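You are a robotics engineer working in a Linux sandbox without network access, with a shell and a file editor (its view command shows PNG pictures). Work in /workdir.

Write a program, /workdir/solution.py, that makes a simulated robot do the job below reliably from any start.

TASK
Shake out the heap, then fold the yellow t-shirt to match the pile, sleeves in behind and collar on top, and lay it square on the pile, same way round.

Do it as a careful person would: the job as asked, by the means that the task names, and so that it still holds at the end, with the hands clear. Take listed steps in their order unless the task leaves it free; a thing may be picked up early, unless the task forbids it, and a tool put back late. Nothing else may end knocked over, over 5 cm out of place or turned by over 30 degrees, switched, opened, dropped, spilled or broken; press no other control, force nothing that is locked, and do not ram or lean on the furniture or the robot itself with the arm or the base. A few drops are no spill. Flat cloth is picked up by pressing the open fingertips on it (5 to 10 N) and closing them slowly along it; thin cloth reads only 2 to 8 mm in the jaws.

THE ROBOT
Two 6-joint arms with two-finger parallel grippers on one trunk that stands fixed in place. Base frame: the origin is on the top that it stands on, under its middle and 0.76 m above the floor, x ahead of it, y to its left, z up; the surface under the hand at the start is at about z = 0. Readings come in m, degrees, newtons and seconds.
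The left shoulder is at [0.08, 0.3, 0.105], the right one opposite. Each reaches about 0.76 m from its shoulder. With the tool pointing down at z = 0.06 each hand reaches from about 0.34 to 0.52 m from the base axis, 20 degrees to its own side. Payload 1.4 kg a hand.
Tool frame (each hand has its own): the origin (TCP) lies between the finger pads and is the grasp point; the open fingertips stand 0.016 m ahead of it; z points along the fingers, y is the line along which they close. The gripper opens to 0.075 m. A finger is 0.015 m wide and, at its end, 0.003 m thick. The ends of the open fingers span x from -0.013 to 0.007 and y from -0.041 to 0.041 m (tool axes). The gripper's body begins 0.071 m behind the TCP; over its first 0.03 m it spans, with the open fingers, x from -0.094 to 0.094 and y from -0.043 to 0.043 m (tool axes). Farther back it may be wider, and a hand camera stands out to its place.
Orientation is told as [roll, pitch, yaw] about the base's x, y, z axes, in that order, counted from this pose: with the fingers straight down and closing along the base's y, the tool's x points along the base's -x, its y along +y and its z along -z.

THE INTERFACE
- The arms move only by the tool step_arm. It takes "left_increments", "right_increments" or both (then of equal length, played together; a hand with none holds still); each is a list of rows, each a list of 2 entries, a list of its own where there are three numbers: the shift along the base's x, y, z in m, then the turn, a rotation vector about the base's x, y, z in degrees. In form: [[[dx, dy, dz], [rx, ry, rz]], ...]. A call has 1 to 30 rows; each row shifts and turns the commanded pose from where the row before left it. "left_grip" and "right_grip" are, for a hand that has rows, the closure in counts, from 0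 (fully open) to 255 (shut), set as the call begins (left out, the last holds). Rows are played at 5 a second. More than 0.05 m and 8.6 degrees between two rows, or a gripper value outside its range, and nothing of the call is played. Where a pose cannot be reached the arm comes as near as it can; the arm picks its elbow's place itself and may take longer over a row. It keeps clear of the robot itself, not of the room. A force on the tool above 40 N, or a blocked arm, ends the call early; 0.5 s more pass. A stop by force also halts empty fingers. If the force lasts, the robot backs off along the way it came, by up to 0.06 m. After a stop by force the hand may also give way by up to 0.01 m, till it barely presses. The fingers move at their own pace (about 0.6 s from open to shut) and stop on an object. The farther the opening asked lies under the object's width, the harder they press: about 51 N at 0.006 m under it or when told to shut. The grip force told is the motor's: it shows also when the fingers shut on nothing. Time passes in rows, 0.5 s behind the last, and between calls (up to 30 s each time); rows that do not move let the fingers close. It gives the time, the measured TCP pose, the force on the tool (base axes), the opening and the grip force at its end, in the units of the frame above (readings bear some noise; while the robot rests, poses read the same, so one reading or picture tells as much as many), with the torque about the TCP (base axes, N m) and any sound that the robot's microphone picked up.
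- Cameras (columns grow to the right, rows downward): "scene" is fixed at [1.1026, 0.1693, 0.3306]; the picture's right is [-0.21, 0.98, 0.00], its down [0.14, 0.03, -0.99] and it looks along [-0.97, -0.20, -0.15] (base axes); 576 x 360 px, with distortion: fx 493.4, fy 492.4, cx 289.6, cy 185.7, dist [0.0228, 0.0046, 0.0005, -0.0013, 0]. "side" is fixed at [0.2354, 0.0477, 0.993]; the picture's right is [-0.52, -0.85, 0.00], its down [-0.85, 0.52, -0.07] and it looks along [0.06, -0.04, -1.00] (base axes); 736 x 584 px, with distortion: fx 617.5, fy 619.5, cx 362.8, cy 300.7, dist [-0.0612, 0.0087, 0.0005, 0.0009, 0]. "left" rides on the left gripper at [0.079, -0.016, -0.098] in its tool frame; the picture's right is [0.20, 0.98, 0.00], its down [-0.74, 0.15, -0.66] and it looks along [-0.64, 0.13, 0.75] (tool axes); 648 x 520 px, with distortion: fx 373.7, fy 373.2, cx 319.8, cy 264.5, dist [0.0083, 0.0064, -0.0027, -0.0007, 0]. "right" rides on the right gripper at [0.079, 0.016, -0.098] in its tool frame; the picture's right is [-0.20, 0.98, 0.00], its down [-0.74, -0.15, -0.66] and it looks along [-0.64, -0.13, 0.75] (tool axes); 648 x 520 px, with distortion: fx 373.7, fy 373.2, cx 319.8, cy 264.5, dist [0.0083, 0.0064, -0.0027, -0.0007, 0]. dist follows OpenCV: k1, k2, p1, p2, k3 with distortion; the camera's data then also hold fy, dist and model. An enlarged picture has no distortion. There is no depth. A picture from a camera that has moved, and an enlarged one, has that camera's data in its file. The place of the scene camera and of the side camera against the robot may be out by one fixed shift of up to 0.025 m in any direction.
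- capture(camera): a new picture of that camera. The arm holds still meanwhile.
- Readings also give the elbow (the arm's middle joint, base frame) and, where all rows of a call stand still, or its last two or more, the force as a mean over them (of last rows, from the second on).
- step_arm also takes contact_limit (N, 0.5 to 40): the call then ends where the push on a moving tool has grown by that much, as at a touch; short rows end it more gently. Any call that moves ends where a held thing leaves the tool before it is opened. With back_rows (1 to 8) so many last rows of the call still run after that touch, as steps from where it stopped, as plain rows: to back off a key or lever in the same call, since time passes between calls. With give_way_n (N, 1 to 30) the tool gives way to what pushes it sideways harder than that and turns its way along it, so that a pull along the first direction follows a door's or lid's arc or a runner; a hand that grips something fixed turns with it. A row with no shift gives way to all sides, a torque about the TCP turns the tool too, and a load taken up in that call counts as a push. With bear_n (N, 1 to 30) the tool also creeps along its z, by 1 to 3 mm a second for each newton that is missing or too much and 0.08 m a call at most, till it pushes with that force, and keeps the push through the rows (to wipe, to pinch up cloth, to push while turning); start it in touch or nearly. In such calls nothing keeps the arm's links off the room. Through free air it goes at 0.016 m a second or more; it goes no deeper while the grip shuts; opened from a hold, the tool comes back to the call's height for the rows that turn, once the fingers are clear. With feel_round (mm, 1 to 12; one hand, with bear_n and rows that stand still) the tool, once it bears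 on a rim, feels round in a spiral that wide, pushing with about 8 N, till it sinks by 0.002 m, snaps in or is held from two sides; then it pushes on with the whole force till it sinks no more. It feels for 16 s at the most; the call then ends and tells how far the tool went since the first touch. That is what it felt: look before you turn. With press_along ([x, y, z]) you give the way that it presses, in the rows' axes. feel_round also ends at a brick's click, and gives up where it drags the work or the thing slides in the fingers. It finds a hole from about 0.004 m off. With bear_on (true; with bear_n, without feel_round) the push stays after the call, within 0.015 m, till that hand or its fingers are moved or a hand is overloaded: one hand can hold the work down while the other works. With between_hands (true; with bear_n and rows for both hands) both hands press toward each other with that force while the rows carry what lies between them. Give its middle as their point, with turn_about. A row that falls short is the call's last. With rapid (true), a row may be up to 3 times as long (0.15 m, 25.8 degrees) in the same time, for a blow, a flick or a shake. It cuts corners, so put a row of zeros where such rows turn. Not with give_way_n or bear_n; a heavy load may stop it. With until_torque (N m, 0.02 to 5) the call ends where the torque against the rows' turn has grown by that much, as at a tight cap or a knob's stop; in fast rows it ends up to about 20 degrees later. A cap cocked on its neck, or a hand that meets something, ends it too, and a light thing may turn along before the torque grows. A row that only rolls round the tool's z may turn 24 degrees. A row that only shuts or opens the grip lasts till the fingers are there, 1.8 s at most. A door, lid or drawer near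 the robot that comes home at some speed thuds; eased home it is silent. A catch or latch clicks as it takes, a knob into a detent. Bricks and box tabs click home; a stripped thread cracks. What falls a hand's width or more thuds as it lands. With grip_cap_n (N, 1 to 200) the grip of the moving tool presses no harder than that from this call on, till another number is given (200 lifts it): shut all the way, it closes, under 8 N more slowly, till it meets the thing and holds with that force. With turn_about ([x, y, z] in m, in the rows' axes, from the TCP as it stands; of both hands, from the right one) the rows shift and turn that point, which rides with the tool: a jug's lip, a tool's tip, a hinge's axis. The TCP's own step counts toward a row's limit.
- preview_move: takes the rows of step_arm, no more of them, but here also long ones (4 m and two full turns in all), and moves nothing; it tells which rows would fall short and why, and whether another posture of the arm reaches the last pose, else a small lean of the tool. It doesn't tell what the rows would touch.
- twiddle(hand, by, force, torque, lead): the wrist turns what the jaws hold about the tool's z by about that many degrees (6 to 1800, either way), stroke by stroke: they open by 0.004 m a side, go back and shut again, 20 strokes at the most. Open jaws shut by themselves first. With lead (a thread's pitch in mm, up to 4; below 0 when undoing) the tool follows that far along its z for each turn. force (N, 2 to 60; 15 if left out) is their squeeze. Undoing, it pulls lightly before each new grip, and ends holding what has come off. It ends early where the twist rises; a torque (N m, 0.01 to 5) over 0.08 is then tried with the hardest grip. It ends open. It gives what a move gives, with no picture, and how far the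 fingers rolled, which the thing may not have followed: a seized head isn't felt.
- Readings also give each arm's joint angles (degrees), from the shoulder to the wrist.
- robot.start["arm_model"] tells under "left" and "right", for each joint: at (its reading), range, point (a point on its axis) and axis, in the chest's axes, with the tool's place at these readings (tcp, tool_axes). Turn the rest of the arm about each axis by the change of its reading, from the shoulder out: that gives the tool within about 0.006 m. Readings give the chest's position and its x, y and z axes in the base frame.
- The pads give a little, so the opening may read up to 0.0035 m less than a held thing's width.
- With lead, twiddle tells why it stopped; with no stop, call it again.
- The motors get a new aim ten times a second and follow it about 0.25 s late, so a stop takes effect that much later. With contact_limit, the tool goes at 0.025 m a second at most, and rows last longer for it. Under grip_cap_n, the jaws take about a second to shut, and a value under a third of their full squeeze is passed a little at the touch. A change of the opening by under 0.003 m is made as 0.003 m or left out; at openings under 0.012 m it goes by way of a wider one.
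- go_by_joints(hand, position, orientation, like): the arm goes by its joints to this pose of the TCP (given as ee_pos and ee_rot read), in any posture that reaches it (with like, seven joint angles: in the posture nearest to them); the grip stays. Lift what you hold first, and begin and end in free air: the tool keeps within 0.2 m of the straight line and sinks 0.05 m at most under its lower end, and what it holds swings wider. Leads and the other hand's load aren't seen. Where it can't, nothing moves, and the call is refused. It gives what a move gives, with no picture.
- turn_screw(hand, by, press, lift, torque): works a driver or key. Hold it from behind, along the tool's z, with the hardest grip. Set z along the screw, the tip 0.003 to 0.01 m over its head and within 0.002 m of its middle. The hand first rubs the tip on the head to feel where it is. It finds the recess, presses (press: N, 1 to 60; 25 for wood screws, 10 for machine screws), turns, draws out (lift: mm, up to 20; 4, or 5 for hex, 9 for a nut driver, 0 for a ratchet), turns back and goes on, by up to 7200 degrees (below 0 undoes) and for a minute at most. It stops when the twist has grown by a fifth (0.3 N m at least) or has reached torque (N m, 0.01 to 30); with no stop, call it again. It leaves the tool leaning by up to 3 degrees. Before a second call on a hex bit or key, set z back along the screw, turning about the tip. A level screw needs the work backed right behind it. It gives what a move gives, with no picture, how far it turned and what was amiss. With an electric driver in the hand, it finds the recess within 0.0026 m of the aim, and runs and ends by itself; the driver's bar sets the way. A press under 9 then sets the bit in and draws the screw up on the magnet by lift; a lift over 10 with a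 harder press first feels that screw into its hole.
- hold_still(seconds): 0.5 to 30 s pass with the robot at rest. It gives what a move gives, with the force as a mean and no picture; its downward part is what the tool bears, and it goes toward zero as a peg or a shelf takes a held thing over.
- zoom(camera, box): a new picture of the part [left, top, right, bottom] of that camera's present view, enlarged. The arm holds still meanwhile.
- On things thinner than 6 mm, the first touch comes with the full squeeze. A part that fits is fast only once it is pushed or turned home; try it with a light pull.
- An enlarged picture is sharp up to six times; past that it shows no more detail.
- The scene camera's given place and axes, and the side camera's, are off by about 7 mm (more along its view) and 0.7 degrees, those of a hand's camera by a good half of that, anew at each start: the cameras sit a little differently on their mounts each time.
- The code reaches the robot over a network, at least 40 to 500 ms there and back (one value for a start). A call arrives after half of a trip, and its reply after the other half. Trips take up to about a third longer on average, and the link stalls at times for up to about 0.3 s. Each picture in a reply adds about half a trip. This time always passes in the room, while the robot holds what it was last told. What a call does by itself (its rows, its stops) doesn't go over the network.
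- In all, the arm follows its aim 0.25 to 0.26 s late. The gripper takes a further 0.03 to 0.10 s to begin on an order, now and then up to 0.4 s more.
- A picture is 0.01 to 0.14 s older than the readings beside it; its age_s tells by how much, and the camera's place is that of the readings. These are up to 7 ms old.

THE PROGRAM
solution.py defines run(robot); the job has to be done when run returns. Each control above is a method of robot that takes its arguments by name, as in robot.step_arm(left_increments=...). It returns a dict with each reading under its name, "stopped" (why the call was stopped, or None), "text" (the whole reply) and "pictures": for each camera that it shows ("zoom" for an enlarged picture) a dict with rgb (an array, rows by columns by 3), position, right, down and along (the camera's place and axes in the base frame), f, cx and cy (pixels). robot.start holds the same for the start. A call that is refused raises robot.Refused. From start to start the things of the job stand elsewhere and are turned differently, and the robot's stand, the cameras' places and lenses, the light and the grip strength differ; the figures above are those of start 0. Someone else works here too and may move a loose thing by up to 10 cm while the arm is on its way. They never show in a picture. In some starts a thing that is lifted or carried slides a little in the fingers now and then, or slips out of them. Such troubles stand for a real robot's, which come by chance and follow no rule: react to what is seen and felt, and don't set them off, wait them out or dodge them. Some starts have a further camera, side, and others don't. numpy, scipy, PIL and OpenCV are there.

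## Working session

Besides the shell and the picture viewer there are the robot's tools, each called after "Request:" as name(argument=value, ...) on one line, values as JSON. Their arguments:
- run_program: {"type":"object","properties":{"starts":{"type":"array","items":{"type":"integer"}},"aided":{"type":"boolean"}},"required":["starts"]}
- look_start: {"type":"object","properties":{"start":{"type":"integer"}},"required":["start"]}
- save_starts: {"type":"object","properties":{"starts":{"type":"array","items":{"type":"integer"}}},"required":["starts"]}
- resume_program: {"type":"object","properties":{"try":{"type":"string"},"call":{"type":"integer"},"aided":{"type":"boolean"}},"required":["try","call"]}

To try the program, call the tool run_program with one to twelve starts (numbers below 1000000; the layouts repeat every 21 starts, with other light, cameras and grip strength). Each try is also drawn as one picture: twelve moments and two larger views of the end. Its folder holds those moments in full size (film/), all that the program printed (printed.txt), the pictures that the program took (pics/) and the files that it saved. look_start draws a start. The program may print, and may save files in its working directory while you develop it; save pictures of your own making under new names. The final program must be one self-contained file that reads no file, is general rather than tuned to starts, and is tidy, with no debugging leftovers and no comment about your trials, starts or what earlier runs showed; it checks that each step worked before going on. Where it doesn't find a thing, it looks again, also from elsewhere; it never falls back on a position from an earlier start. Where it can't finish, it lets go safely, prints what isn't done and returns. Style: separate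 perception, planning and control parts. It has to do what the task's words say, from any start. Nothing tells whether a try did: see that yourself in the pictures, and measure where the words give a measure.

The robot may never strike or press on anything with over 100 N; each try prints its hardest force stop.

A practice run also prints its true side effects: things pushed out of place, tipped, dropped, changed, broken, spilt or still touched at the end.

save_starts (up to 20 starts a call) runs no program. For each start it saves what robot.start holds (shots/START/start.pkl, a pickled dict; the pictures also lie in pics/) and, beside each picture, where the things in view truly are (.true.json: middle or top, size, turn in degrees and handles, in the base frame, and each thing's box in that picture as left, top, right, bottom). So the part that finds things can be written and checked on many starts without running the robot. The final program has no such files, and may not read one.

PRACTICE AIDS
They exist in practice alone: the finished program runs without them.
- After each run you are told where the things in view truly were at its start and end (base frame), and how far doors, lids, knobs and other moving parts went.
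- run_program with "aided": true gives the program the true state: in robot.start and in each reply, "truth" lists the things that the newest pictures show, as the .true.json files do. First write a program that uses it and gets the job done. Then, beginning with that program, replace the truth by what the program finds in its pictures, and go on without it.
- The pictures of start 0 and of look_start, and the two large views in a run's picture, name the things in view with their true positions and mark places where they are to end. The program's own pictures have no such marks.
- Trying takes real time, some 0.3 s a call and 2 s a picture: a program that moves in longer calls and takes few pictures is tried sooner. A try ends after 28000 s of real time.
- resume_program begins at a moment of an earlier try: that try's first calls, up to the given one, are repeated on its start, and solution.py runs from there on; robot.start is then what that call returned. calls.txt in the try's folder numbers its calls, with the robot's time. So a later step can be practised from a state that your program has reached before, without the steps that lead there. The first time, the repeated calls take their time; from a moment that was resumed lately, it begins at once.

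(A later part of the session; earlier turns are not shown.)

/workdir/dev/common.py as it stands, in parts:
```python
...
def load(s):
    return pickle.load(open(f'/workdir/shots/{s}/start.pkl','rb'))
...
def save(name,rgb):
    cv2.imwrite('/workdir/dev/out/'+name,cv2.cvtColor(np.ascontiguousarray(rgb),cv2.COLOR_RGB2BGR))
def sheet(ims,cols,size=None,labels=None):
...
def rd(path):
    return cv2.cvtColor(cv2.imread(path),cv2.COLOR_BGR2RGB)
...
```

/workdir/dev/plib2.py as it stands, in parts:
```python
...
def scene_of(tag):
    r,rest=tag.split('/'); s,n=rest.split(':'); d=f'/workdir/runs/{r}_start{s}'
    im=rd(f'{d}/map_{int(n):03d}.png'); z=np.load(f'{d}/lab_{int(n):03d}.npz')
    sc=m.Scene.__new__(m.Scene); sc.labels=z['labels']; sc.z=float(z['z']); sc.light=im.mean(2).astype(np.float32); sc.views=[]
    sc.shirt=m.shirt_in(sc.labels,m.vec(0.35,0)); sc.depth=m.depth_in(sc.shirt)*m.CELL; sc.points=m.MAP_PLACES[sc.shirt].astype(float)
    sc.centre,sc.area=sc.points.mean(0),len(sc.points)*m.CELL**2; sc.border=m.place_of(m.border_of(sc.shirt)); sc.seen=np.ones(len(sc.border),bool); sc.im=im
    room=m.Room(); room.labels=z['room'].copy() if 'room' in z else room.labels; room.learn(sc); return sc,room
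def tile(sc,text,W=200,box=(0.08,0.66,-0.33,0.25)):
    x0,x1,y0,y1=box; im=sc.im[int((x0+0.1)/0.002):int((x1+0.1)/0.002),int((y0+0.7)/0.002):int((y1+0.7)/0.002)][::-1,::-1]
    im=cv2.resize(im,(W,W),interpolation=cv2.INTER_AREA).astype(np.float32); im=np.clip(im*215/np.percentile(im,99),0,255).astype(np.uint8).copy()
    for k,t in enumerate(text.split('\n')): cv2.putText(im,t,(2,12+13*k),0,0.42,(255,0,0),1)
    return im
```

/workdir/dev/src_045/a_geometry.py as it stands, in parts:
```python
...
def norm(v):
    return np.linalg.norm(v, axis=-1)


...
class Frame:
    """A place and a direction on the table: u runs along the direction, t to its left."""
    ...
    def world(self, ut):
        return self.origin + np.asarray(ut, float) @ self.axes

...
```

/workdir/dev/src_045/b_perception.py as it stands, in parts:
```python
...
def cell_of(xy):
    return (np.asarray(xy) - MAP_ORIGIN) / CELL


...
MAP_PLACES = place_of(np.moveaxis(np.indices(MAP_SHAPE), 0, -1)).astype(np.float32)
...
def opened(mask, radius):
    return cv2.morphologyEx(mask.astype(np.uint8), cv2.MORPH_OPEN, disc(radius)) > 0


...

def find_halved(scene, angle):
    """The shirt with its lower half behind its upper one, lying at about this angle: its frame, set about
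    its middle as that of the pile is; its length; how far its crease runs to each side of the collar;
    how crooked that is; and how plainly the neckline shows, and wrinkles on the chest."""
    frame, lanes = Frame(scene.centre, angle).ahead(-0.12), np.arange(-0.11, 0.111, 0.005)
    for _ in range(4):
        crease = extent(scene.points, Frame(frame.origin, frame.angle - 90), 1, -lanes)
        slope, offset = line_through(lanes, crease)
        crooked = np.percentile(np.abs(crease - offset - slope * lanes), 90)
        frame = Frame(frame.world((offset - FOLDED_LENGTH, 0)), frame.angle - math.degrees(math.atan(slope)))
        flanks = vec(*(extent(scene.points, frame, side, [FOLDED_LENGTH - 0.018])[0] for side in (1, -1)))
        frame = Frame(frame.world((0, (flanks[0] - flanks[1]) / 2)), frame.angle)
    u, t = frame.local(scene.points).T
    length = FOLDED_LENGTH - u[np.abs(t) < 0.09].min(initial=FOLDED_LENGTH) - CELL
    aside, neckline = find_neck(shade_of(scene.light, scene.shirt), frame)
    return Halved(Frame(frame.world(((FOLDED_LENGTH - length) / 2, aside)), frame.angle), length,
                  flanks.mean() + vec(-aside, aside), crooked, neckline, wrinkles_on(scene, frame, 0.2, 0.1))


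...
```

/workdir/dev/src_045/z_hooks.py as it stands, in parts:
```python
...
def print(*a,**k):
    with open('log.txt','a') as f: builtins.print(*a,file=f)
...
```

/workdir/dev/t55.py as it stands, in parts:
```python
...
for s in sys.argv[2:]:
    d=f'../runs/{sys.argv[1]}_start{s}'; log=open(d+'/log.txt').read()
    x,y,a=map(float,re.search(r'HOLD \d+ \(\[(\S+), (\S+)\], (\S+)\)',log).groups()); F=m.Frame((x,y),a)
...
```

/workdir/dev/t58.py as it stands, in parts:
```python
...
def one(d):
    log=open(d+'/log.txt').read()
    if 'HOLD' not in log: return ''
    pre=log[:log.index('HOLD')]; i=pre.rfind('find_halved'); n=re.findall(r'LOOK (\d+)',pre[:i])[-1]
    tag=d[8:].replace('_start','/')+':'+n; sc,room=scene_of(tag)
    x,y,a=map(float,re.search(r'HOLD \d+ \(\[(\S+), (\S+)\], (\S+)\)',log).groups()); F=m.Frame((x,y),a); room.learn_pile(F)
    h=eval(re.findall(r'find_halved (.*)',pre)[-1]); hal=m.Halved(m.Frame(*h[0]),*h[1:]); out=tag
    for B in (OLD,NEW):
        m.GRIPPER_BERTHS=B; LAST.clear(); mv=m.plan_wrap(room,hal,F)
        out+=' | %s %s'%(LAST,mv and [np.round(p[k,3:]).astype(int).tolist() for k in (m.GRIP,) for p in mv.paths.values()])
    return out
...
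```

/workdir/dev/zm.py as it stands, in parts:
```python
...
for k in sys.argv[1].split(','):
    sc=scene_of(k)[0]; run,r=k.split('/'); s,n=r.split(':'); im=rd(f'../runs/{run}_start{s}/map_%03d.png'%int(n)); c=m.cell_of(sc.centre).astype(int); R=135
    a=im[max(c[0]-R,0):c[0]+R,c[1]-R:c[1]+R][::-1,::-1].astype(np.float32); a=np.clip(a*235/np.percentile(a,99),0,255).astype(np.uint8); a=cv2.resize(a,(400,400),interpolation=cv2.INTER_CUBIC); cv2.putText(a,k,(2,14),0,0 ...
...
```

View /workdir/dev/out/m.png

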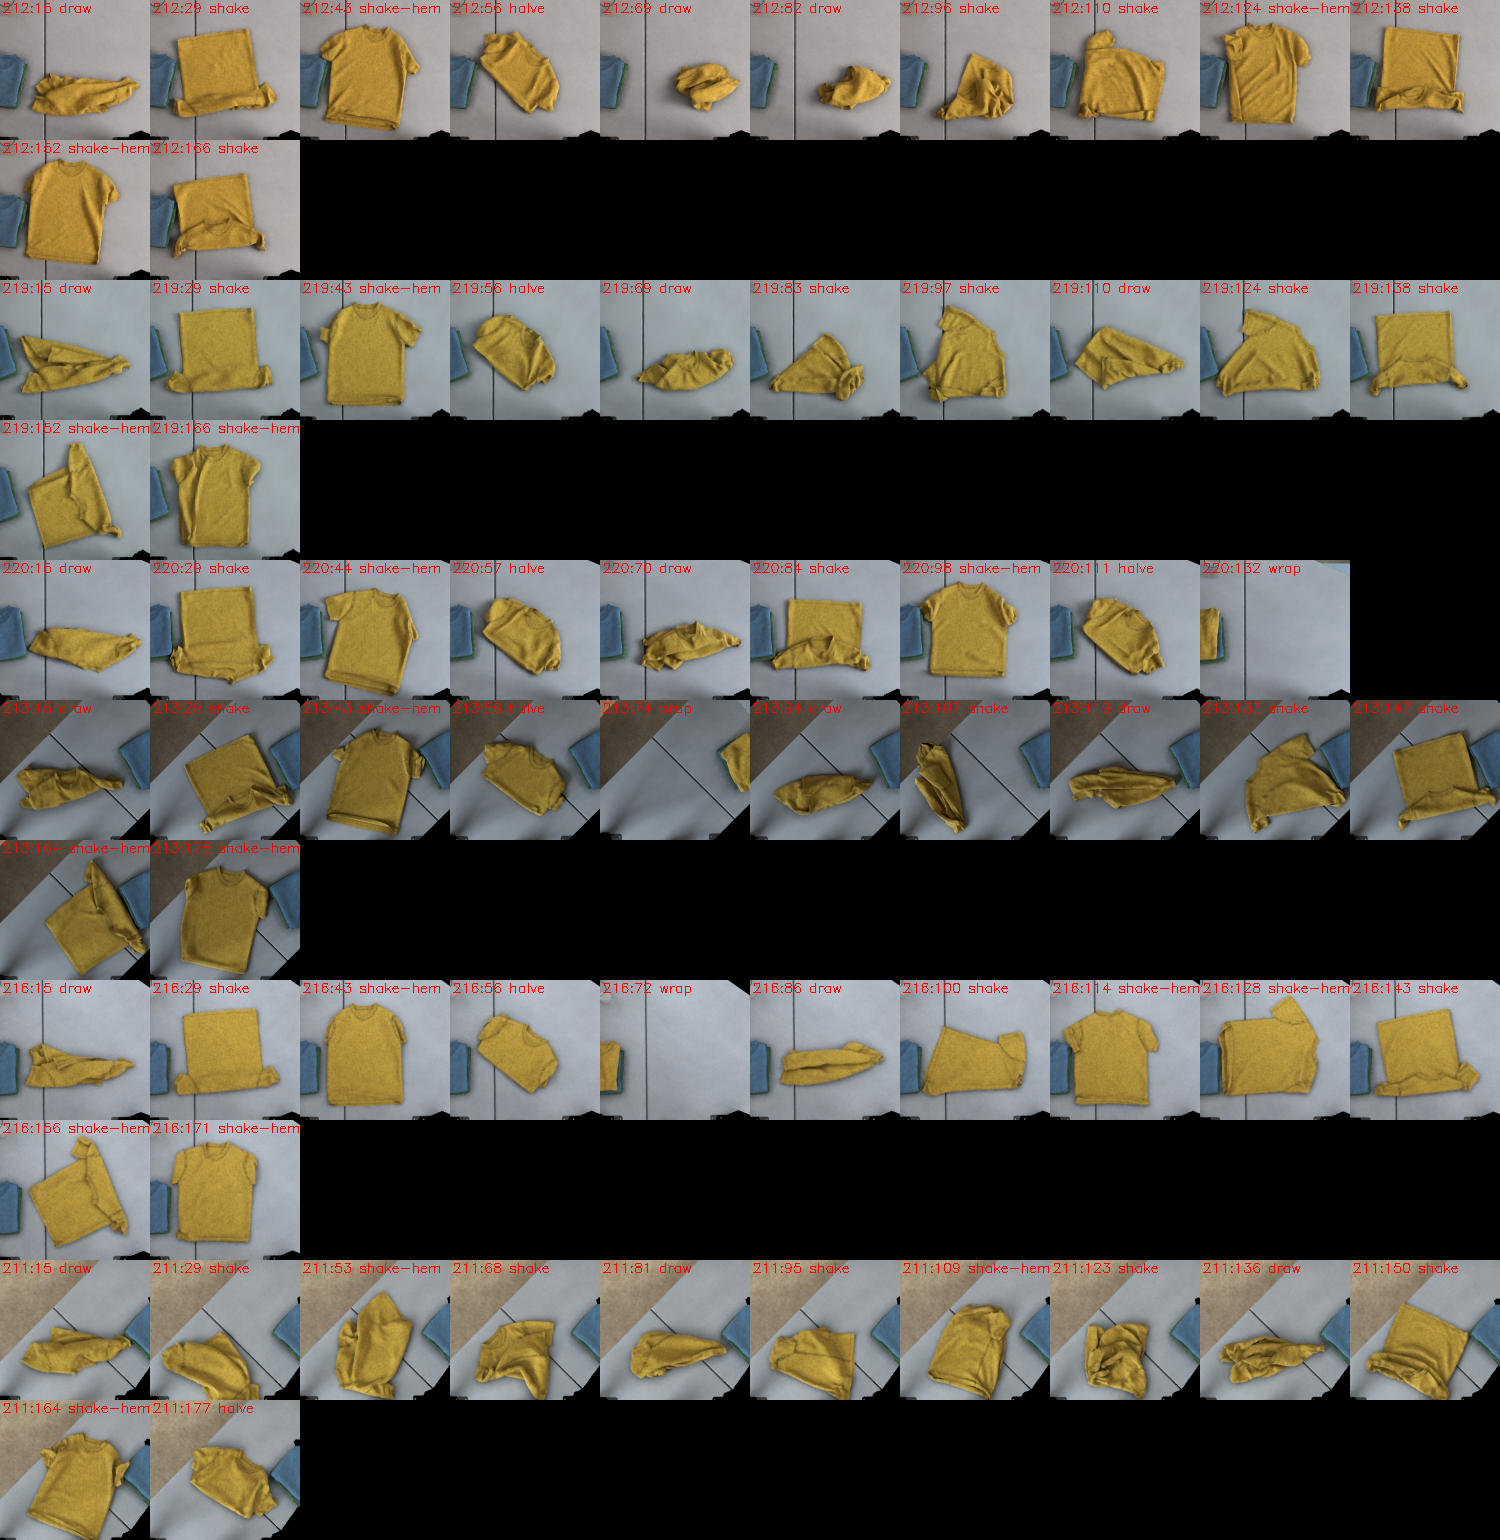

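```bash
cd /workdir/dev; for s in 211 213 216 217; do echo == $s; sed -n '/PERFORM wrap/,/DONE/p' ../runs/045_start$s/log.txt | grep -v "pic \|park\|peer\|HOLD\|worst\|INSPECT\|LOOK" | cut -c1-250 | sed 's/ w=[0-9]*//'; done; sed -n '/DONE/,$p' ../runs/045_start217/log.txt | cut -c1-200; grep -h "find_pile\|MOVE wrap" ../runs/045_start21[1367]/log.txt | cut -c1-220
```

```text
== 211
    PERFORM wrap back_up False t 374
[180] hover   t=381.5 |l18 [0.217,-0.129,0.055] [0,-43,-30] F[1,-1,2] g0.0547 |r18 [0.34,-0.201,0.055] [-3,-23,126] F[1,0,3] g0.0545  
    offset_seen [[0.002,0.004],0.0033]
    offset_seen [[0.014,0.012],0.0046]
[183] pinch   t=383.1 |l1 [0.223,-0.121,0.014] [0,-41,-30] F[0,-4,1] g0.0547 |r1 [0.349,-0.187,0.011] [1,-22,127] F[-5,-1,-1] g0.0545  
[184] pinch   t=384.6 |l4 [0.224,-0.123,0.01] [-1,-42,-30] F[-1,1,4] g0.0547 |r4 [0.352,-0.187,0.006] [0,-22,127] F[2,0,6] g0.0545  
[185] pinch   t=386.0 |l4 [0.228,-0.13,0.01] [-2,-44,-29] F[0,-1,4] g0.0065 |r4 [0.357,-0.184,0.006] [-2,-22,127] F[4,0,10] g0.007  
[186] carry   t=392.7 |l30 [0.318,-0.264,0.359] [82,-30,-153] F[-2,6,-3] g0.0061 |r30 [0.256,-0.405,0.361] [-50,-23,62] F[1,1,0] g0.0065  
[187] carry   t=393.7 |l1 [0.326,-0.277,0.378] [85,-31,-158] F[1,-5,2] g0.0061 |r1 [0.257,-0.404,0.376] [-51,-23,62] F[0,1,-7] g0.0065  
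[188] carry   t=400.3 |l29 [0.339,-0.27,0.061] [53,-24,-147] F[1,-5,-1] g0.0059 |r29 [0.255,-0.38,0.069] [-32,-30,62] F[2,-3,2] g0.0065  
    find_overhangs [[99,99,99,99,-28,-30,-30,-30,-30,-32,-34,-36,-40,-44,-46,-50],[99,99,99,99,99,99,99,99,-12,-10,99,99,99,99,99,99],[-70,99,99,99,-12,-8,-8,-6,-4,-8,-12,-8],[-4,0,-4,-6,99,99,99,99,99,99,99,99],16]
[191] carry   t=407.4 |l28 [0.325,-0.277,0.373] [83,-32,-156] F[-3,8,-5] g0.0049 |r28 [0.257,-0.401,0.369] [-49,-23,62] F[-1,-2,-7] g0.0065  
    corrected [[0.005,-0.011],[0.013,-0.024],[0.013,-0.038]]
[192] carry   t=414.1 |l30 [0.35,-0.268,0.068] [54,-25,-147] F[4,-7,-2] g0.0047 |r30 [0.26,-0.38,0.07] [-32,-30,62] F[3,-1,1] g0.0065  
    find_overhangs [[10,10,10,10,10,10,8,8,10,14,14,14,12,8,6,6],[99,99,99,99,99,99,99,99,-12,-12,99,99,99,99,99,99],[-4,0,0,2,4,4,2,2,2,0,0,99],[-6,-4,-2,-4,99,99,99,99,99,99,99,99],18]
[195] carry   t=421.4 |l28 [0.372,-0.294,0.371] [83,-31,-156] F[3,-4,2] g0.0047 |r28 [0.297,-0.407,0.371] [-50,-23,62] F[0,-3,4] g0.0065  
    corrected [[0.005,-0.024],[0.012,0.008],[0.012,-0.003]]
[196] carry   t=428.0 |l29 [0.36,-0.275,0.07] [53,-25,-147] F[3,-6,0] g0.0047 |r29 [0.274,-0.39,0.069] [-32,-30,62] F[4,-1,2] g0.0065  
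    find_overhangs [[2,2,6,6,6,12,8,12,10,12,10,12,8,8,4,0],[99,99,99,99,99,99,99,99,99,-30,99,99,99,99,99,99],[4,4,4,4,4,2,2,2,0,2,99,99],[6,4,99,99,99,99,99,99,99,99,99,99],0]
[199] release t=430.8 |l6 [0.349,-0.252,0.177] [52,-24,-146] F[-1,0,-3] g0.0385 |r6 [0.294,-0.399,0.176] [-32,-32,61] F[-2,1,-5] g0.0385  
    find_overhangs [[99,99,99,99,99,99,99,99,99,99,99,99,99,99,99,99],[99,99,99,99,99,99,-22,-22,-22,-24,-22,-24,-20,-22,-22,-22],[6,6,8,8,8,8,8,6,6,4,0,99],[99,99,99,99,99,99,99,99,99,99,99,99],4]
    find_package [([0.288,-0.462],48.9),0.2289,0.1617,0.0056,0.008,0.0156,0.024,0.1733]
    untidiness 1.4442
    DONE False
== 213
    PERFORM wrap back_up False t 118
[57] hover   t=128.3 |l17 [0.236,-0.073,0.054] [-1,-43,-36] F[-1,0,1] g0.055 |r17 [0.349,-0.155,0.055] [-3,-23,132] F[2,0,2] g0.0553  
    offset_seen [[-0.004,0.01],0.0025]
    offset_seen [[0.004,-0.002],0.0031]
[60] pinch   t=129.8 |l1 [0.239,-0.064,0.013] [0,-41,-37] F[0,-1,2] g0.055 |r1 [0.352,-0.158,0.011] [0,-23,133] F[2,0,2] g0.0553  
[61] pinch   t=131.3 |l4 [0.24,-0.067,0.006] [0,-42,-37] F[-1,6,2] g0.055 |r4 [0.352,-0.157,0.008] [0,-23,133] F[0,1,5] g0.0553  
[62] pinch   t=132.8 |l4 [0.242,-0.072,0.005] [-1,-43,-36] F[-1,1,4] g0.055 |r4 [0.352,-0.156,0.007] [0,-23,133] F[2,0,8] g0.0553  
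[63] pinch   t=134.3 |l4 [0.249,-0.078,0.005] [-2,-45,-34] F[-1,2,3] g0.007 |r4 [0.35,-0.158,0.007] [0,-23,133] F[3,0,11] g0.0084  
[64] carry   t=141.5 |l30 [0.413,-0.213,0.356] [93,-15,-144] F[-2,2,0] g0.0038 |r30 [0.335,-0.326,0.356] [-44,-30,63] F[0,1,-1] g0.0049  
[65] carry   t=142.8 |l3 [0.428,-0.276,0.356] [87,-6,-154] F[-5,8,-4] g0.0038 |r3 [0.32,-0.361,0.356] [-43,-31,46] F[0,0,-2] g0.0049  
[66] carry   t=143.9 |l2 [0.436,-0.292,0.379] [87,-7,-158] F[-5,7,-4] g0.0038 |r2 [0.318,-0.364,0.378] [-44,-32,45] F[-1,0,-2] g0.0049  
[67] carry   t=149.3 |l24 [0.447,-0.26,0.062] [55,-21,-167] F[7,-8,0] g0.0036 |r24 [0.323,-0.333,0.066] [-40,-32,44] F[3,-1,2] g0.0049  
    find_overhangs [[99,99,99,99,99,99,99,99,99,99,99,99,99,99,99,99],[99,99,99,99,99,-2,-2,-2,-4,-8,99,99,99,99,99,99],[99,-2,-2,-2,-2,-2,-6,-8,99,99,99,99],[99,-8,99,12,4,0,-4,-4,-4,99,10,99],10]
[70] release t=152.5 |l6 [0.444,-0.233,0.177] [54,-21,-165] F[-7,7,-4] g0.0386 |r6 [0.312,-0.319,0.173] [-39,-33,44] F[-1,-2,-5] g0.0389  
    find_overhangs [[99,99,99,99,99,99,99,99,99,99,99,99,99,99,99,99],[-2,0,0,4,8,6,4,2,0,-2,-4,-8,-6,-4,-2,-2],[99,-2,-2,-2,-2,-2,-4,-6,-8,-12,-14,-16],[99,99,99,99,99,99,-6,-6,-6,8,4,-4],4]
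    find_package [([0.316,-0.412],33.6),0.2205,0.1842,0.009,0.009,0.0,0.0,0.1715]
    untidiness 1.4289
    DONE False
== 216
    PERFORM wrap back_up False t 112
[57] hover   t=119.8 |l17 [0.252,-0.039,0.053] [-1,-42,-37] F[-1,-2,2] g0.0552 |r17 [0.359,-0.126,0.056] [-4,-24,136] F[2,0,2] g0.0548  
    offset_seen [[0.004,-0.01],0.004]
    offset_seen [[-0.002,0.01],0.0023]
[60] pinch   t=121.4 |l1 [0.256,-0.05,0.022] [-1,-43,-37] F[0,-5,4] g0.0552 |r1 [0.36,-0.119,0.011] [0,-24,136] F[-2,-1,0] g0.0548  
[61] pinch   t=122.4 |l1 [0.254,-0.051,0.021] [-1,-43,-38] F[0,3,4] g0.0552 |r1 [0.361,-0.119,0.012] [0,-24,136] F[-5,-3,-1] g0.0548  
[62] pinch   t=123.9 |l4 [0.254,-0.053,0.021] [-1,-43,-37] F[-1,2,6] g0.0552 |r4 [0.362,-0.119,0.01] [0,-24,136] F[2,0,4] g0.0546  
[63] pinch   t=125.3 |l4 [0.255,-0.062,0.02] [-2,-45,-37] F[-2,5,6] g0.0052 |r4 [0.366,-0.115,0.009] [-2,-24,138] F[3,1,8] g0.006  
[64] carry   t=131.2 |l26 [0.246,0.213,0.345] [-2,-65,1] F[3,1,-3] g0.0048 |r26 [0.389,0.195,0.356] [-70,4,179] F[-7,-6,-8] g0.005  
[65] carry   t=132.0 |l1 [0.254,0.192,0.376] [-10,-71,8] F[5,2,-6] g0.0048 |r1 [0.396,0.199,0.377] [-72,7,180] F[-7,-5,-7] g0.005  
[66] carry   t=138.7 |l30 [0.242,0.346,0.143] [20,-23,3] F[1,1,2] g0.0046 |r30 [0.374,0.357,0.14] [-84,-1,-168] F[1,4,-3] g0.0048  
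[67] carry   t=140.8 |l7 [0.231,0.211,0.067] [30,-34,-2] F[1,1,1] g0.0046 |r7 [0.372,0.225,0.076] [-65,-25,-162] F[7,6,0] g0.0048  
    find_overhangs [[2,0,0,-4,-4,-6,-8,-8,-10,-10,99,99,99,99,99,99],[99,99,99,99,99,99,-16,-18,99,99,99,99,99,99,99,99],[99,99,99,99,99,99,99,99,99,99,99,99],[6,8,10,12,2,4,4,4,-2,0,2,99],14]
[70] release t=143.8 |l6 [0.255,0.168,0.176] [23,-38,-8] F[-1,2,-4] g0.0386 |r6 [0.383,0.201,0.183] [-62,-30,-167] F[-8,-5,-2] g0.0388  
    find_overhangs [[4,0,0,-2,-4,-6,-6,-8,-10,-10,-12,99,99,99,-26,-30],[0,-2,-2,-2,-4,-6,-8,-10,-10,-12,-12,-12,-14,-14,-10,-10],[-42,-22,-16,-14,-12,-12,-14,-14,-14,-14,-14,-12],[6,8,10,12,4,4,4,4,2,2,0,6],10]
    find_package [([0.421,0.291],-179.4),0.2113,0.1899,0.0058,0.0054,0.0124,0.01,0.064]
    untidiness 0.6709
    DONE False
== 217
    PERFORM wrap back_up False t 144
[75] hover   t=150.1 |l17 [0.247,-0.056,0.055] [-1,-42,-34] F[0,0,3] g0.0549 |r17 [0.362,-0.136,0.052] [-3,-24,134] F[-7,-1,-2] g0.0549  
    offset_seen [[0.024,-0.002],0.004]
    offset_seen [[0.002,-0.002],0.0022]
[78] pinch   t=151.5 |l1 [0.265,-0.06,0.03] [-3,-44,-33] F[-1,0,5] g0.0549 |r1 [0.366,-0.133,0.015] [0,-23,136] F[-5,-3,-1] g0.0549  
[79] pinch   t=152.4 |l1 [0.263,-0.06,0.028] [-3,-44,-33] F[-2,1,10] g0.0549 |r1 [0.367,-0.134,0.015] [0,-23,136] F[1,1,0] g0.0549  
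[80] pinch   t=153.8 |l4 [0.264,-0.06,0.028] [-3,-44,-33] F[-1,1,10] g0.0549 |r4 [0.367,-0.134,0.007] [0,-23,136] F[-5,0,2] g0.0549  
[81] pinch   t=155.3 |l4 [0.264,-0.06,0.028] [-3,-44,-33] F[-2,2,9] g0.0549 |r4 [0.368,-0.133,0.006] [-1,-23,136] F[0,0,5] g0.055  
[82] pinch   t=156.7 |l4 [0.268,-0.066,0.027] [-4,-46,-32] F[-2,0,10] g0.0046 |r4 [0.369,-0.133,0.006] [-1,-23,136] F[4,1,10] g0.0061  
[83] carry   t=163.3 |l30 [0.353,-0.184,0.35] [77,-15,-155] F[-4,1,0] g0.0034 |r30 [0.286,-0.302,0.355] [-48,-37,58] F[0,4,1] g0.0058  
[84] carry   t=164.6 |l3 [0.374,-0.206,0.375] [74,-19,-159] F[-8,5,-6] g0.0034 |r3 [0.287,-0.312,0.377] [-52,-37,56] F[2,4,2] g0.0058  
[85] carry   t=169.0 |l19 [0.364,-0.237,0.086] [58,-23,-162] F[1,-9,2] g0.0034 |r19 [0.254,-0.314,0.074] [-25,-26,57] F[6,-2,2] g0.0057  
[86] carry   t=170.1 |l2 [0.361,-0.232,0.08] [56,-25,-162] F[2,-9,3] g0.0034 |r2 [0.25,-0.308,0.063] [-22,-25,56] F[1,-1,2] g0.0057  
    find_overhangs [[99,99,99,99,99,99,-12,-12,-10,-12,-12,-12,99,-14,-16,99],[99,99,99,99,99,99,99,-14,-14,-16,-16,99,99,99,99,99],[99,16,16,16,16,14,14,12,12,12,10,99],[99,99,99,99,99,99,99,99,99,99,99,99],0]
[89] carry   t=174.9 |l18 [0.366,-0.191,0.345] [69,-23,-156] F[-1,-8,5] g0.0033 |r18 [0.28,-0.299,0.362] [-45,-37,54] F[3,0,-5] g0.0057  
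[90] carry   t=175.7 |l1 [0.374,-0.199,0.373] [73,-20,-158] F[-7,4,-6] g0.0033 |r1 [0.285,-0.311,0.378] [-51,-38,55] F[2,5,-1] g0.0057  
    corrected [[-0.008,0.0],[-0.005,-0.021],[-0.005,-0.023]]
[91] carry   t=180.4 |l19 [0.359,-0.243,0.086] [58,-23,-162] F[1,-10,0] g0.0033 |r19 [0.246,-0.324,0.076] [-27,-25,58] F[3,0,1] g0.0056  
[92] carry   t=181.4 |l2 [0.357,-0.236,0.081] [57,-24,-162] F[1,-7,5] g0.0033 |r2 [0.243,-0.315,0.065] [-22,-25,56] F[5,-1,2] g0.0056  
[93] carry   t=182.3 |l1 [0.357,-0.236,0.078] [57,-25,-161] F[-4,-3,6] g0.0033 |r1 [0.243,-0.313,0.064] [-22,-25,56] F[4,3,2] g0.0056  
    find_overhangs [[99,99,99,99,99,99,-4,-6,-8,-12,99,-18,-22,-24,-28,-30],[99,99,99,99,99,99,-14,-16,-16,-18,99,99,99,99,99,99],[99,99,4,10,10,10,8,6,6,99,99,99],[99,99,99,99,99,99,99,99,99,99,99,99],0]
[96] carry   t=187.2 |l18 [0.363,-0.21,0.329] [65,-24,-155] F[-7,1,-5] g0.0032 |r18 [0.278,-0.322,0.358] [-42,-37,53] F[4,1,1] g0.0056  
[97] carry   t=188.4 |l3 [0.38,-0.228,0.363] [72,-20,-157] F[-2,-5,-1] g0.0032 |r3 [0.287,-0.34,0.378] [-52,-37,55] F[4,1,-6] g0.0056  
    corrected [[-0.013,0.0],[-0.008,-0.047],[-0.008,-0.057]]
[98] carry   t=193.0 |l19 [0.354,-0.238,0.085] [57,-23,-161] F[0,-7,3] g0.0032 |r19 [0.242,-0.325,0.081] [-28,-26,57] F[4,0,2] g0.0034  
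[99] carry   t=194.1 |l2 [0.356,-0.236,0.08] [56,-24,-161] F[2,-9,4] g0.0032 |r2 [0.241,-0.318,0.065] [-22,-24,56] F[5,-2,4] g0.0034  
    find_overhangs [[99,99,99,99,99,99,-4,-6,-6,-8,-10,-10,99,-16,-18,-20],[99,99,99,99,99,-16,-16,-16,-18,-18,99,99,99,99,99,99],[99,6,12,10,10,10,8,6,4,99,99,99],[99,99,99,99,99,99,99,99,99,99,99,99],0]
[102] release t=196.8 |l6 [0.368,-0.177,0.141] [43,-23,-148] F[6,-6,2] g0.0381 |r6 [0.257,-0.313,0.161] [-18,-19,53] F[-2,0,-4] g0.0385  
[103] release t=198.2 |l4 [0.353,-0.213,0.186] [52,-25,-157] F[-3,6,-3] g0.0381 |r4 [0.275,-0.306,0.175] [-22,-23,55] F[-2,2,-4] g0.0385  
    find_overhangs [[99,99,99,99,99,99,99,99,99,99,99,99,99,99,99,99],[99,10,10,10,10,8,8,8,6,6,4,6,6,6,6,8],[99,99,20,32,32,32,30,28,26,26,24,22],[99,99,99,99,99,99,99,99,99,99,99,99],0]
    find_package [([0.273,-0.36],44.0),0.2147,0.183,0.0088,0.0076,0.0068,0.01,0.0602]
    untidiness 1.1065
    DONE False
    DONE False
    find_overhangs [[99,99,99,-8,-8,-10,-10,99,99,99,99,99,99,99,99,99],[99,10,10,10,10,8,8,8,6,6,4,6,6,6,6,8],[99,99,20,32,32,32,30,28,26,26,24,22],[99,99,99,99,99,99,99,99,99,99,99,99],18]
    worst_of 1.4545
    find_collar [([0.247,-0.316],43.9),0.7087,0.0]
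    roomiest ([0.27,-0.205],84.0)
    none draw   cpu 0.2 None
Not done: the hands cannot get at the t-shirt
[115] pic scene
END {}
    find_pile [([0.276,-0.458],52.3),0.4375,0.0018,True]
    find_pile [([0.273,-0.456],50.8),0.6328,0.0014,True]
    MOVE wrap   cpu 2.3 {'l': [[0.22,-0.13,0.0,-31.01,41.17,0.0],[0.34,-0.27,0.06,-146.48,24.51,52.57]],'r': [[0.34,-0.2,0.0,126.98,22.06,0.02],[0.25,-0.37,0.06,61.78,30.05,-30.14]]}
    find_pile [([0.32,-0.414],31.3),0.8672,0.0018,True]
    MOVE wrap   cpu 5.6 {'l': [[0.24,-0.07,0.0,-36.39,41.14,-0.01],[0.44,-0.26,0.06,-166.31,22.23,54.43]],'r': [[0.35,-0.16,0.0,133.35,22.91,-0.02],[0.32,-0.33,0.06,44.65,32.63,-39.43]]}
    find_pile [([0.415,0.291],-177.2),1.0,0.0019,True]
    MOVE wrap   cpu 3.0 {'l': [[0.25,-0.04,0.0,-38.21,41.16,-0.01],[0.23,0.21,0.06,-3.26,32.74,30.39]],'r': [[0.36,-0.13,0.0,136.3,24.45,-0.03],[0.37,0.22,0.06,196.08,28.29,-62.84]]}
    find_pile [([0.25,-0.403],38.6),0.5469,0.001,False]
    find_pile [([0.249,-0.403],38.0),0.5625,0.001,False]
    find_pile [([0.252,-0.392],37.2),1.0,0.0031,True]
    find_pile [([0.245,-0.399],36.0),0.5859,0.0019,True]
    MOVE wrap   cpu 1.6 {'l': [[0.25,-0.05,0.0,-34.73,41.22,0.01],[0.36,-0.22,0.06,-159.0,25.42,53.18]],'r': [[0.36,-0.13,0.0,135.77,22.91,-0.03],[0.25,-0.31,0.06,55.5,24.72,-21.06]]}
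```

```bash
cd /workdir/dev; cat > t59.py <<'E'
from plib2 import *
ims=[];L=[]
for s in sys.argv[2:]:
    d=f'../runs/{sys.argv[1]}_start{s}'; log=open(d+'/log.txt').read()
    x,y,a=map(float,re.search(r'HOLD \d+ \(\[(\S+), (\S+)\], (\S+)\)',log).groups()); F=m.Frame((x,y),a); c=F.world(m.FOLDED_MIDDLE)
    pre=log[:log.index('HOLD')]; n=int(re.findall(r'LOOK (\d+)',pre[:pre.rfind('find_halved')])[-1]); H=m.Frame(*eval(re.findall(r'find_halved (.*)',pre)[-1])[0])
    post=int(re.search(r'LOOK (\d+)',log[log.index('HOLD'):]).group(1))
    fs=[d+'/map_%03d.png'%n]+sorted(glob.glob(d+'/hold_*.png'))[:4]+[d+'/map_%03d.png'%post]
    for k,f in enumerate(fs):
        im=rd(f).copy(); G=H if k==0 else F
        cv2.polylines(im,[np.round(m.cell_of(G.world(m.FOLDED_OUTLINE))[:,::-1]).astype(np.int32)],True,(255,0,0),1)
        r,cc=np.round(m.cell_of(G.world(m.FOLDED_MIDDLE))).astype(int); w=220 if k==0 else 170; t=cv2.getRectSubPix(im,(w,w),(float(cc),float(r)))[::-1,::-1].astype(np.float32)
        ims.append(np.clip(t*225/np.percentile(t,99),0,255).astype(np.uint8)); L.append(s+':'+f[-7:-4])
    while len(ims)%5: ims.append(ims[-1]*0); L.append('')
save('m.png',sheet(ims,10,(170,170),L))
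E
python3 t59.py 045 211 213 217 210 216 221 214 220; cat > t60.py <<'E'
from plib2 import *
for d in sorted(glob.glob('../runs/045_start*')):
    last='heap'; prev=None; o=''
    for l in open(d+'/log.txt'):
        if 'PERFORM' in l: last=l.split()[1]
        if ' LOOK ' in l:
            z=np.load(d+'/lab_%03d.npz'%int(l.split()[1])); sh=np.array(eval(re.search(r'shift (\[.*?\])',l).group(1))); B=m.opened(z['labels']==m.PILE_BLUE,2)
            if int(l.split()[3])>1 or z['z']>0.04 or B.sum()<2000: continue
            c=m.MAP_PLACES[B].mean(0)-sh
            if prev is not None and m.norm(c-prev[0])>0.005: o+=' %s:%s%s(%d)'%(l.split()[1],last,((c-prev[0])*1000).round().astype(int).tolist(),B.sum()-prev[1])
            prev=(c,B.sum())
    print(d[-3:],o)
E
python3 t60.py
```

```text
210 
211 
212  56:halve[-7, 3](-96) 193:halve[-8, 4](-95)
213 
214  28:ends[6, 16](-1305) 68:ends[7, 8](-52)
215 
216 
217 
218 
219 
220  29:ends[11, 9](57)
221 
```

View /workdir/dev/out/m.png

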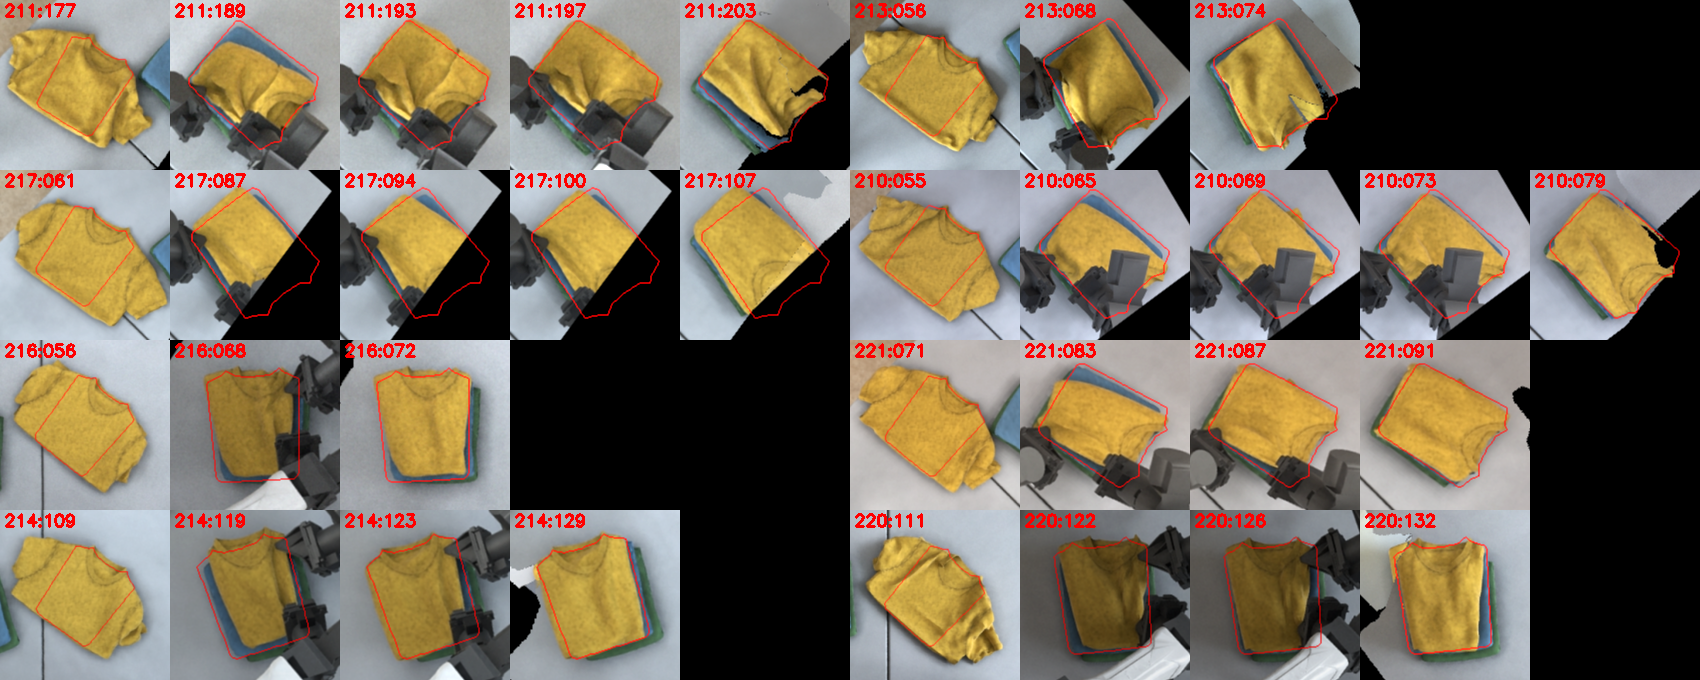

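```bash
cd /workdir/dev; for s in 216 212 219; do echo == $s; grep "PERFORM\|find_collar\| none\|LOOK\|find_edges" ../runs/045_start$s/log.txt | sed 's/views.*area/A/; s/centre.*//; s/cpu.*//; s/find_edges \[\[\([-0-9.]*\),.*/edge \1/; s/find_collar \[(\[[^]]*\],/col [/' | tr -s ' ' | tr '\n' ';' | sed 's/LOOK/\nLOOK/g' | tail -n +7; echo; done; cat > t61.py <<'E'
from plib2 import *
ims=[]
for t in sys.argv[1:]:
    sc,room=scene_of('045/'+t); ims.append(tile(sc,t,260))
save('m.png',sheet(ims,6))
E
python3 t61.py 216:114 216:128 216:143 216:156 216:171 216:187 212:110 212:124 212:138 212:152 212:166 212:180 2>&1 | tail -1; ls ../runs/045_start216/map_* ../runs/045_start212/map_* | sed 's/.*map_//' | tr '\n' ' '
```

```text
== 216
LOOK 72 A 0.0339 ; col [178.6),2.6023,0.0703]; PERFORM draw back_up False t 148; 
LOOK 86 A 0.0515 ; col [-92.9),2.3898,0.0087]; PERFORM ends back_up False t 176; 
LOOK 100 A 0.0955 ; col [-111.5),2.0307,0.0077]; edge 1.8268; PERFORM hem back_up True t 203; 
LOOK 114 A 0.1251 ; col [-177.7),3.2215,0.0071]; edge 2.3005; PERFORM flank back_up True t 236; 
LOOK 128 A 0.1345 ; col [85.1),3.2486,0.0185]; edge 2.2878; none shake-hem ; PERFORM sleeves back_up True t 270; 
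LOOK 143 A 0.1155 ; col [134.9),2.0569,0.0384]; edge 2.2306; none shake-hem ; PERFORM flank back_up False t 304; 
LOOK 156 A 0.1071 ; col [-114.6),2.0002,0.03]; edge 2.2019; PERFORM hem back_up False t 336; 
LOOK 171 A 0.1302 ; col [-178.3),2.8402,0.0469]; edge 2.2925; PERFORM sleeves back_up False t 366; 
LOOK 187 A 0.1109 ;
== 212
LOOK 69 A 0.0346 ; col [-47.0),2.165,0.01]; none shake ; none shake ; none shake ; PERFORM draw back_up False t 137; 
LOOK 82 A 0.0338 ; col [-120.9),2.8253,0.0685]; PERFORM ends back_up False t 166; 
LOOK 96 A 0.0556 ; col [95.0),1.9927,0.1031]; PERFORM sleeves back_up True t 197; 
LOOK 110 A 0.1015 ; col [161.2),2.3888,0.0377]; edge 1.9473; PERFORM hem back_up False t 226; 
LOOK 124 A 0.1228 ; col [46.4),2.4935,0.0366]; edge 2.1216; PERFORM sleeves back_up False t 257; 
LOOK 138 A 0.1109 ; col [86.3),1.8464,0.0904]; edge 2.3295; PERFORM hem back_up True t 285; 
LOOK 152 A 0.1373 ; col [175.9),3.3117,0.0765]; edge 2.1769; PERFORM sleeves back_up False t 313; 
LOOK 166 A 0.1000 ; col [18.8),2.1814,0.0379]; edge 2.1708; PERFORM hem back_up True t 341; 
LOOK 180 A 0.1377 ; col [172.6),3.3702,0.0799]; PERFORM halve back_up False t 371; 
LOOK 193 A 0.0729 ;
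== 219
LOOK 69 A 0.0471 ; col [-168.7),1.5819,0.0596]; PERFORM ends back_up False t 160; 
LOOK 83 A 0.0617 ; col [47.6),1.9953,0.1356]; PERFORM sleeves back_up True t 198; 
LOOK 97 A 0.0972 ; col [114.5),3.3024,0.0349]; edge 0.8375; PERFORM draw back_up True t 236; 
LOOK 110 A 0.0665 ; col [19.3),2.0453,0.0551]; PERFORM ends back_up True t 268; 
LOOK 124 A 0.1061 ; col [127.1),3.2242,0.0365]; edge 0.788; PERFORM sleeves back_up True t 303; 
LOOK 138 A 0.1037 ; col [-178.8),2.01,0.0211]; edge 2.1899; none shake-hem ; PERFORM flank back_up False t 336; 
LOOK 152 A 0.0979 ; col [-145.9),2.1111,0.0112]; edge 2.1374; PERFORM hem back_up False t 372; 
LOOK 166 A 0.1286 ;
004.png 015.png 029.png 043.png 056.png 069.png 082.png 096.png 110.png 124.png 138.png 152.png 166.png 180.png 193.png 004.png 015.png 029.png 043.png 056.png 072.png 086.png 100.png 114.png 128.png 143.png 156.png 171.png 187.png 
```

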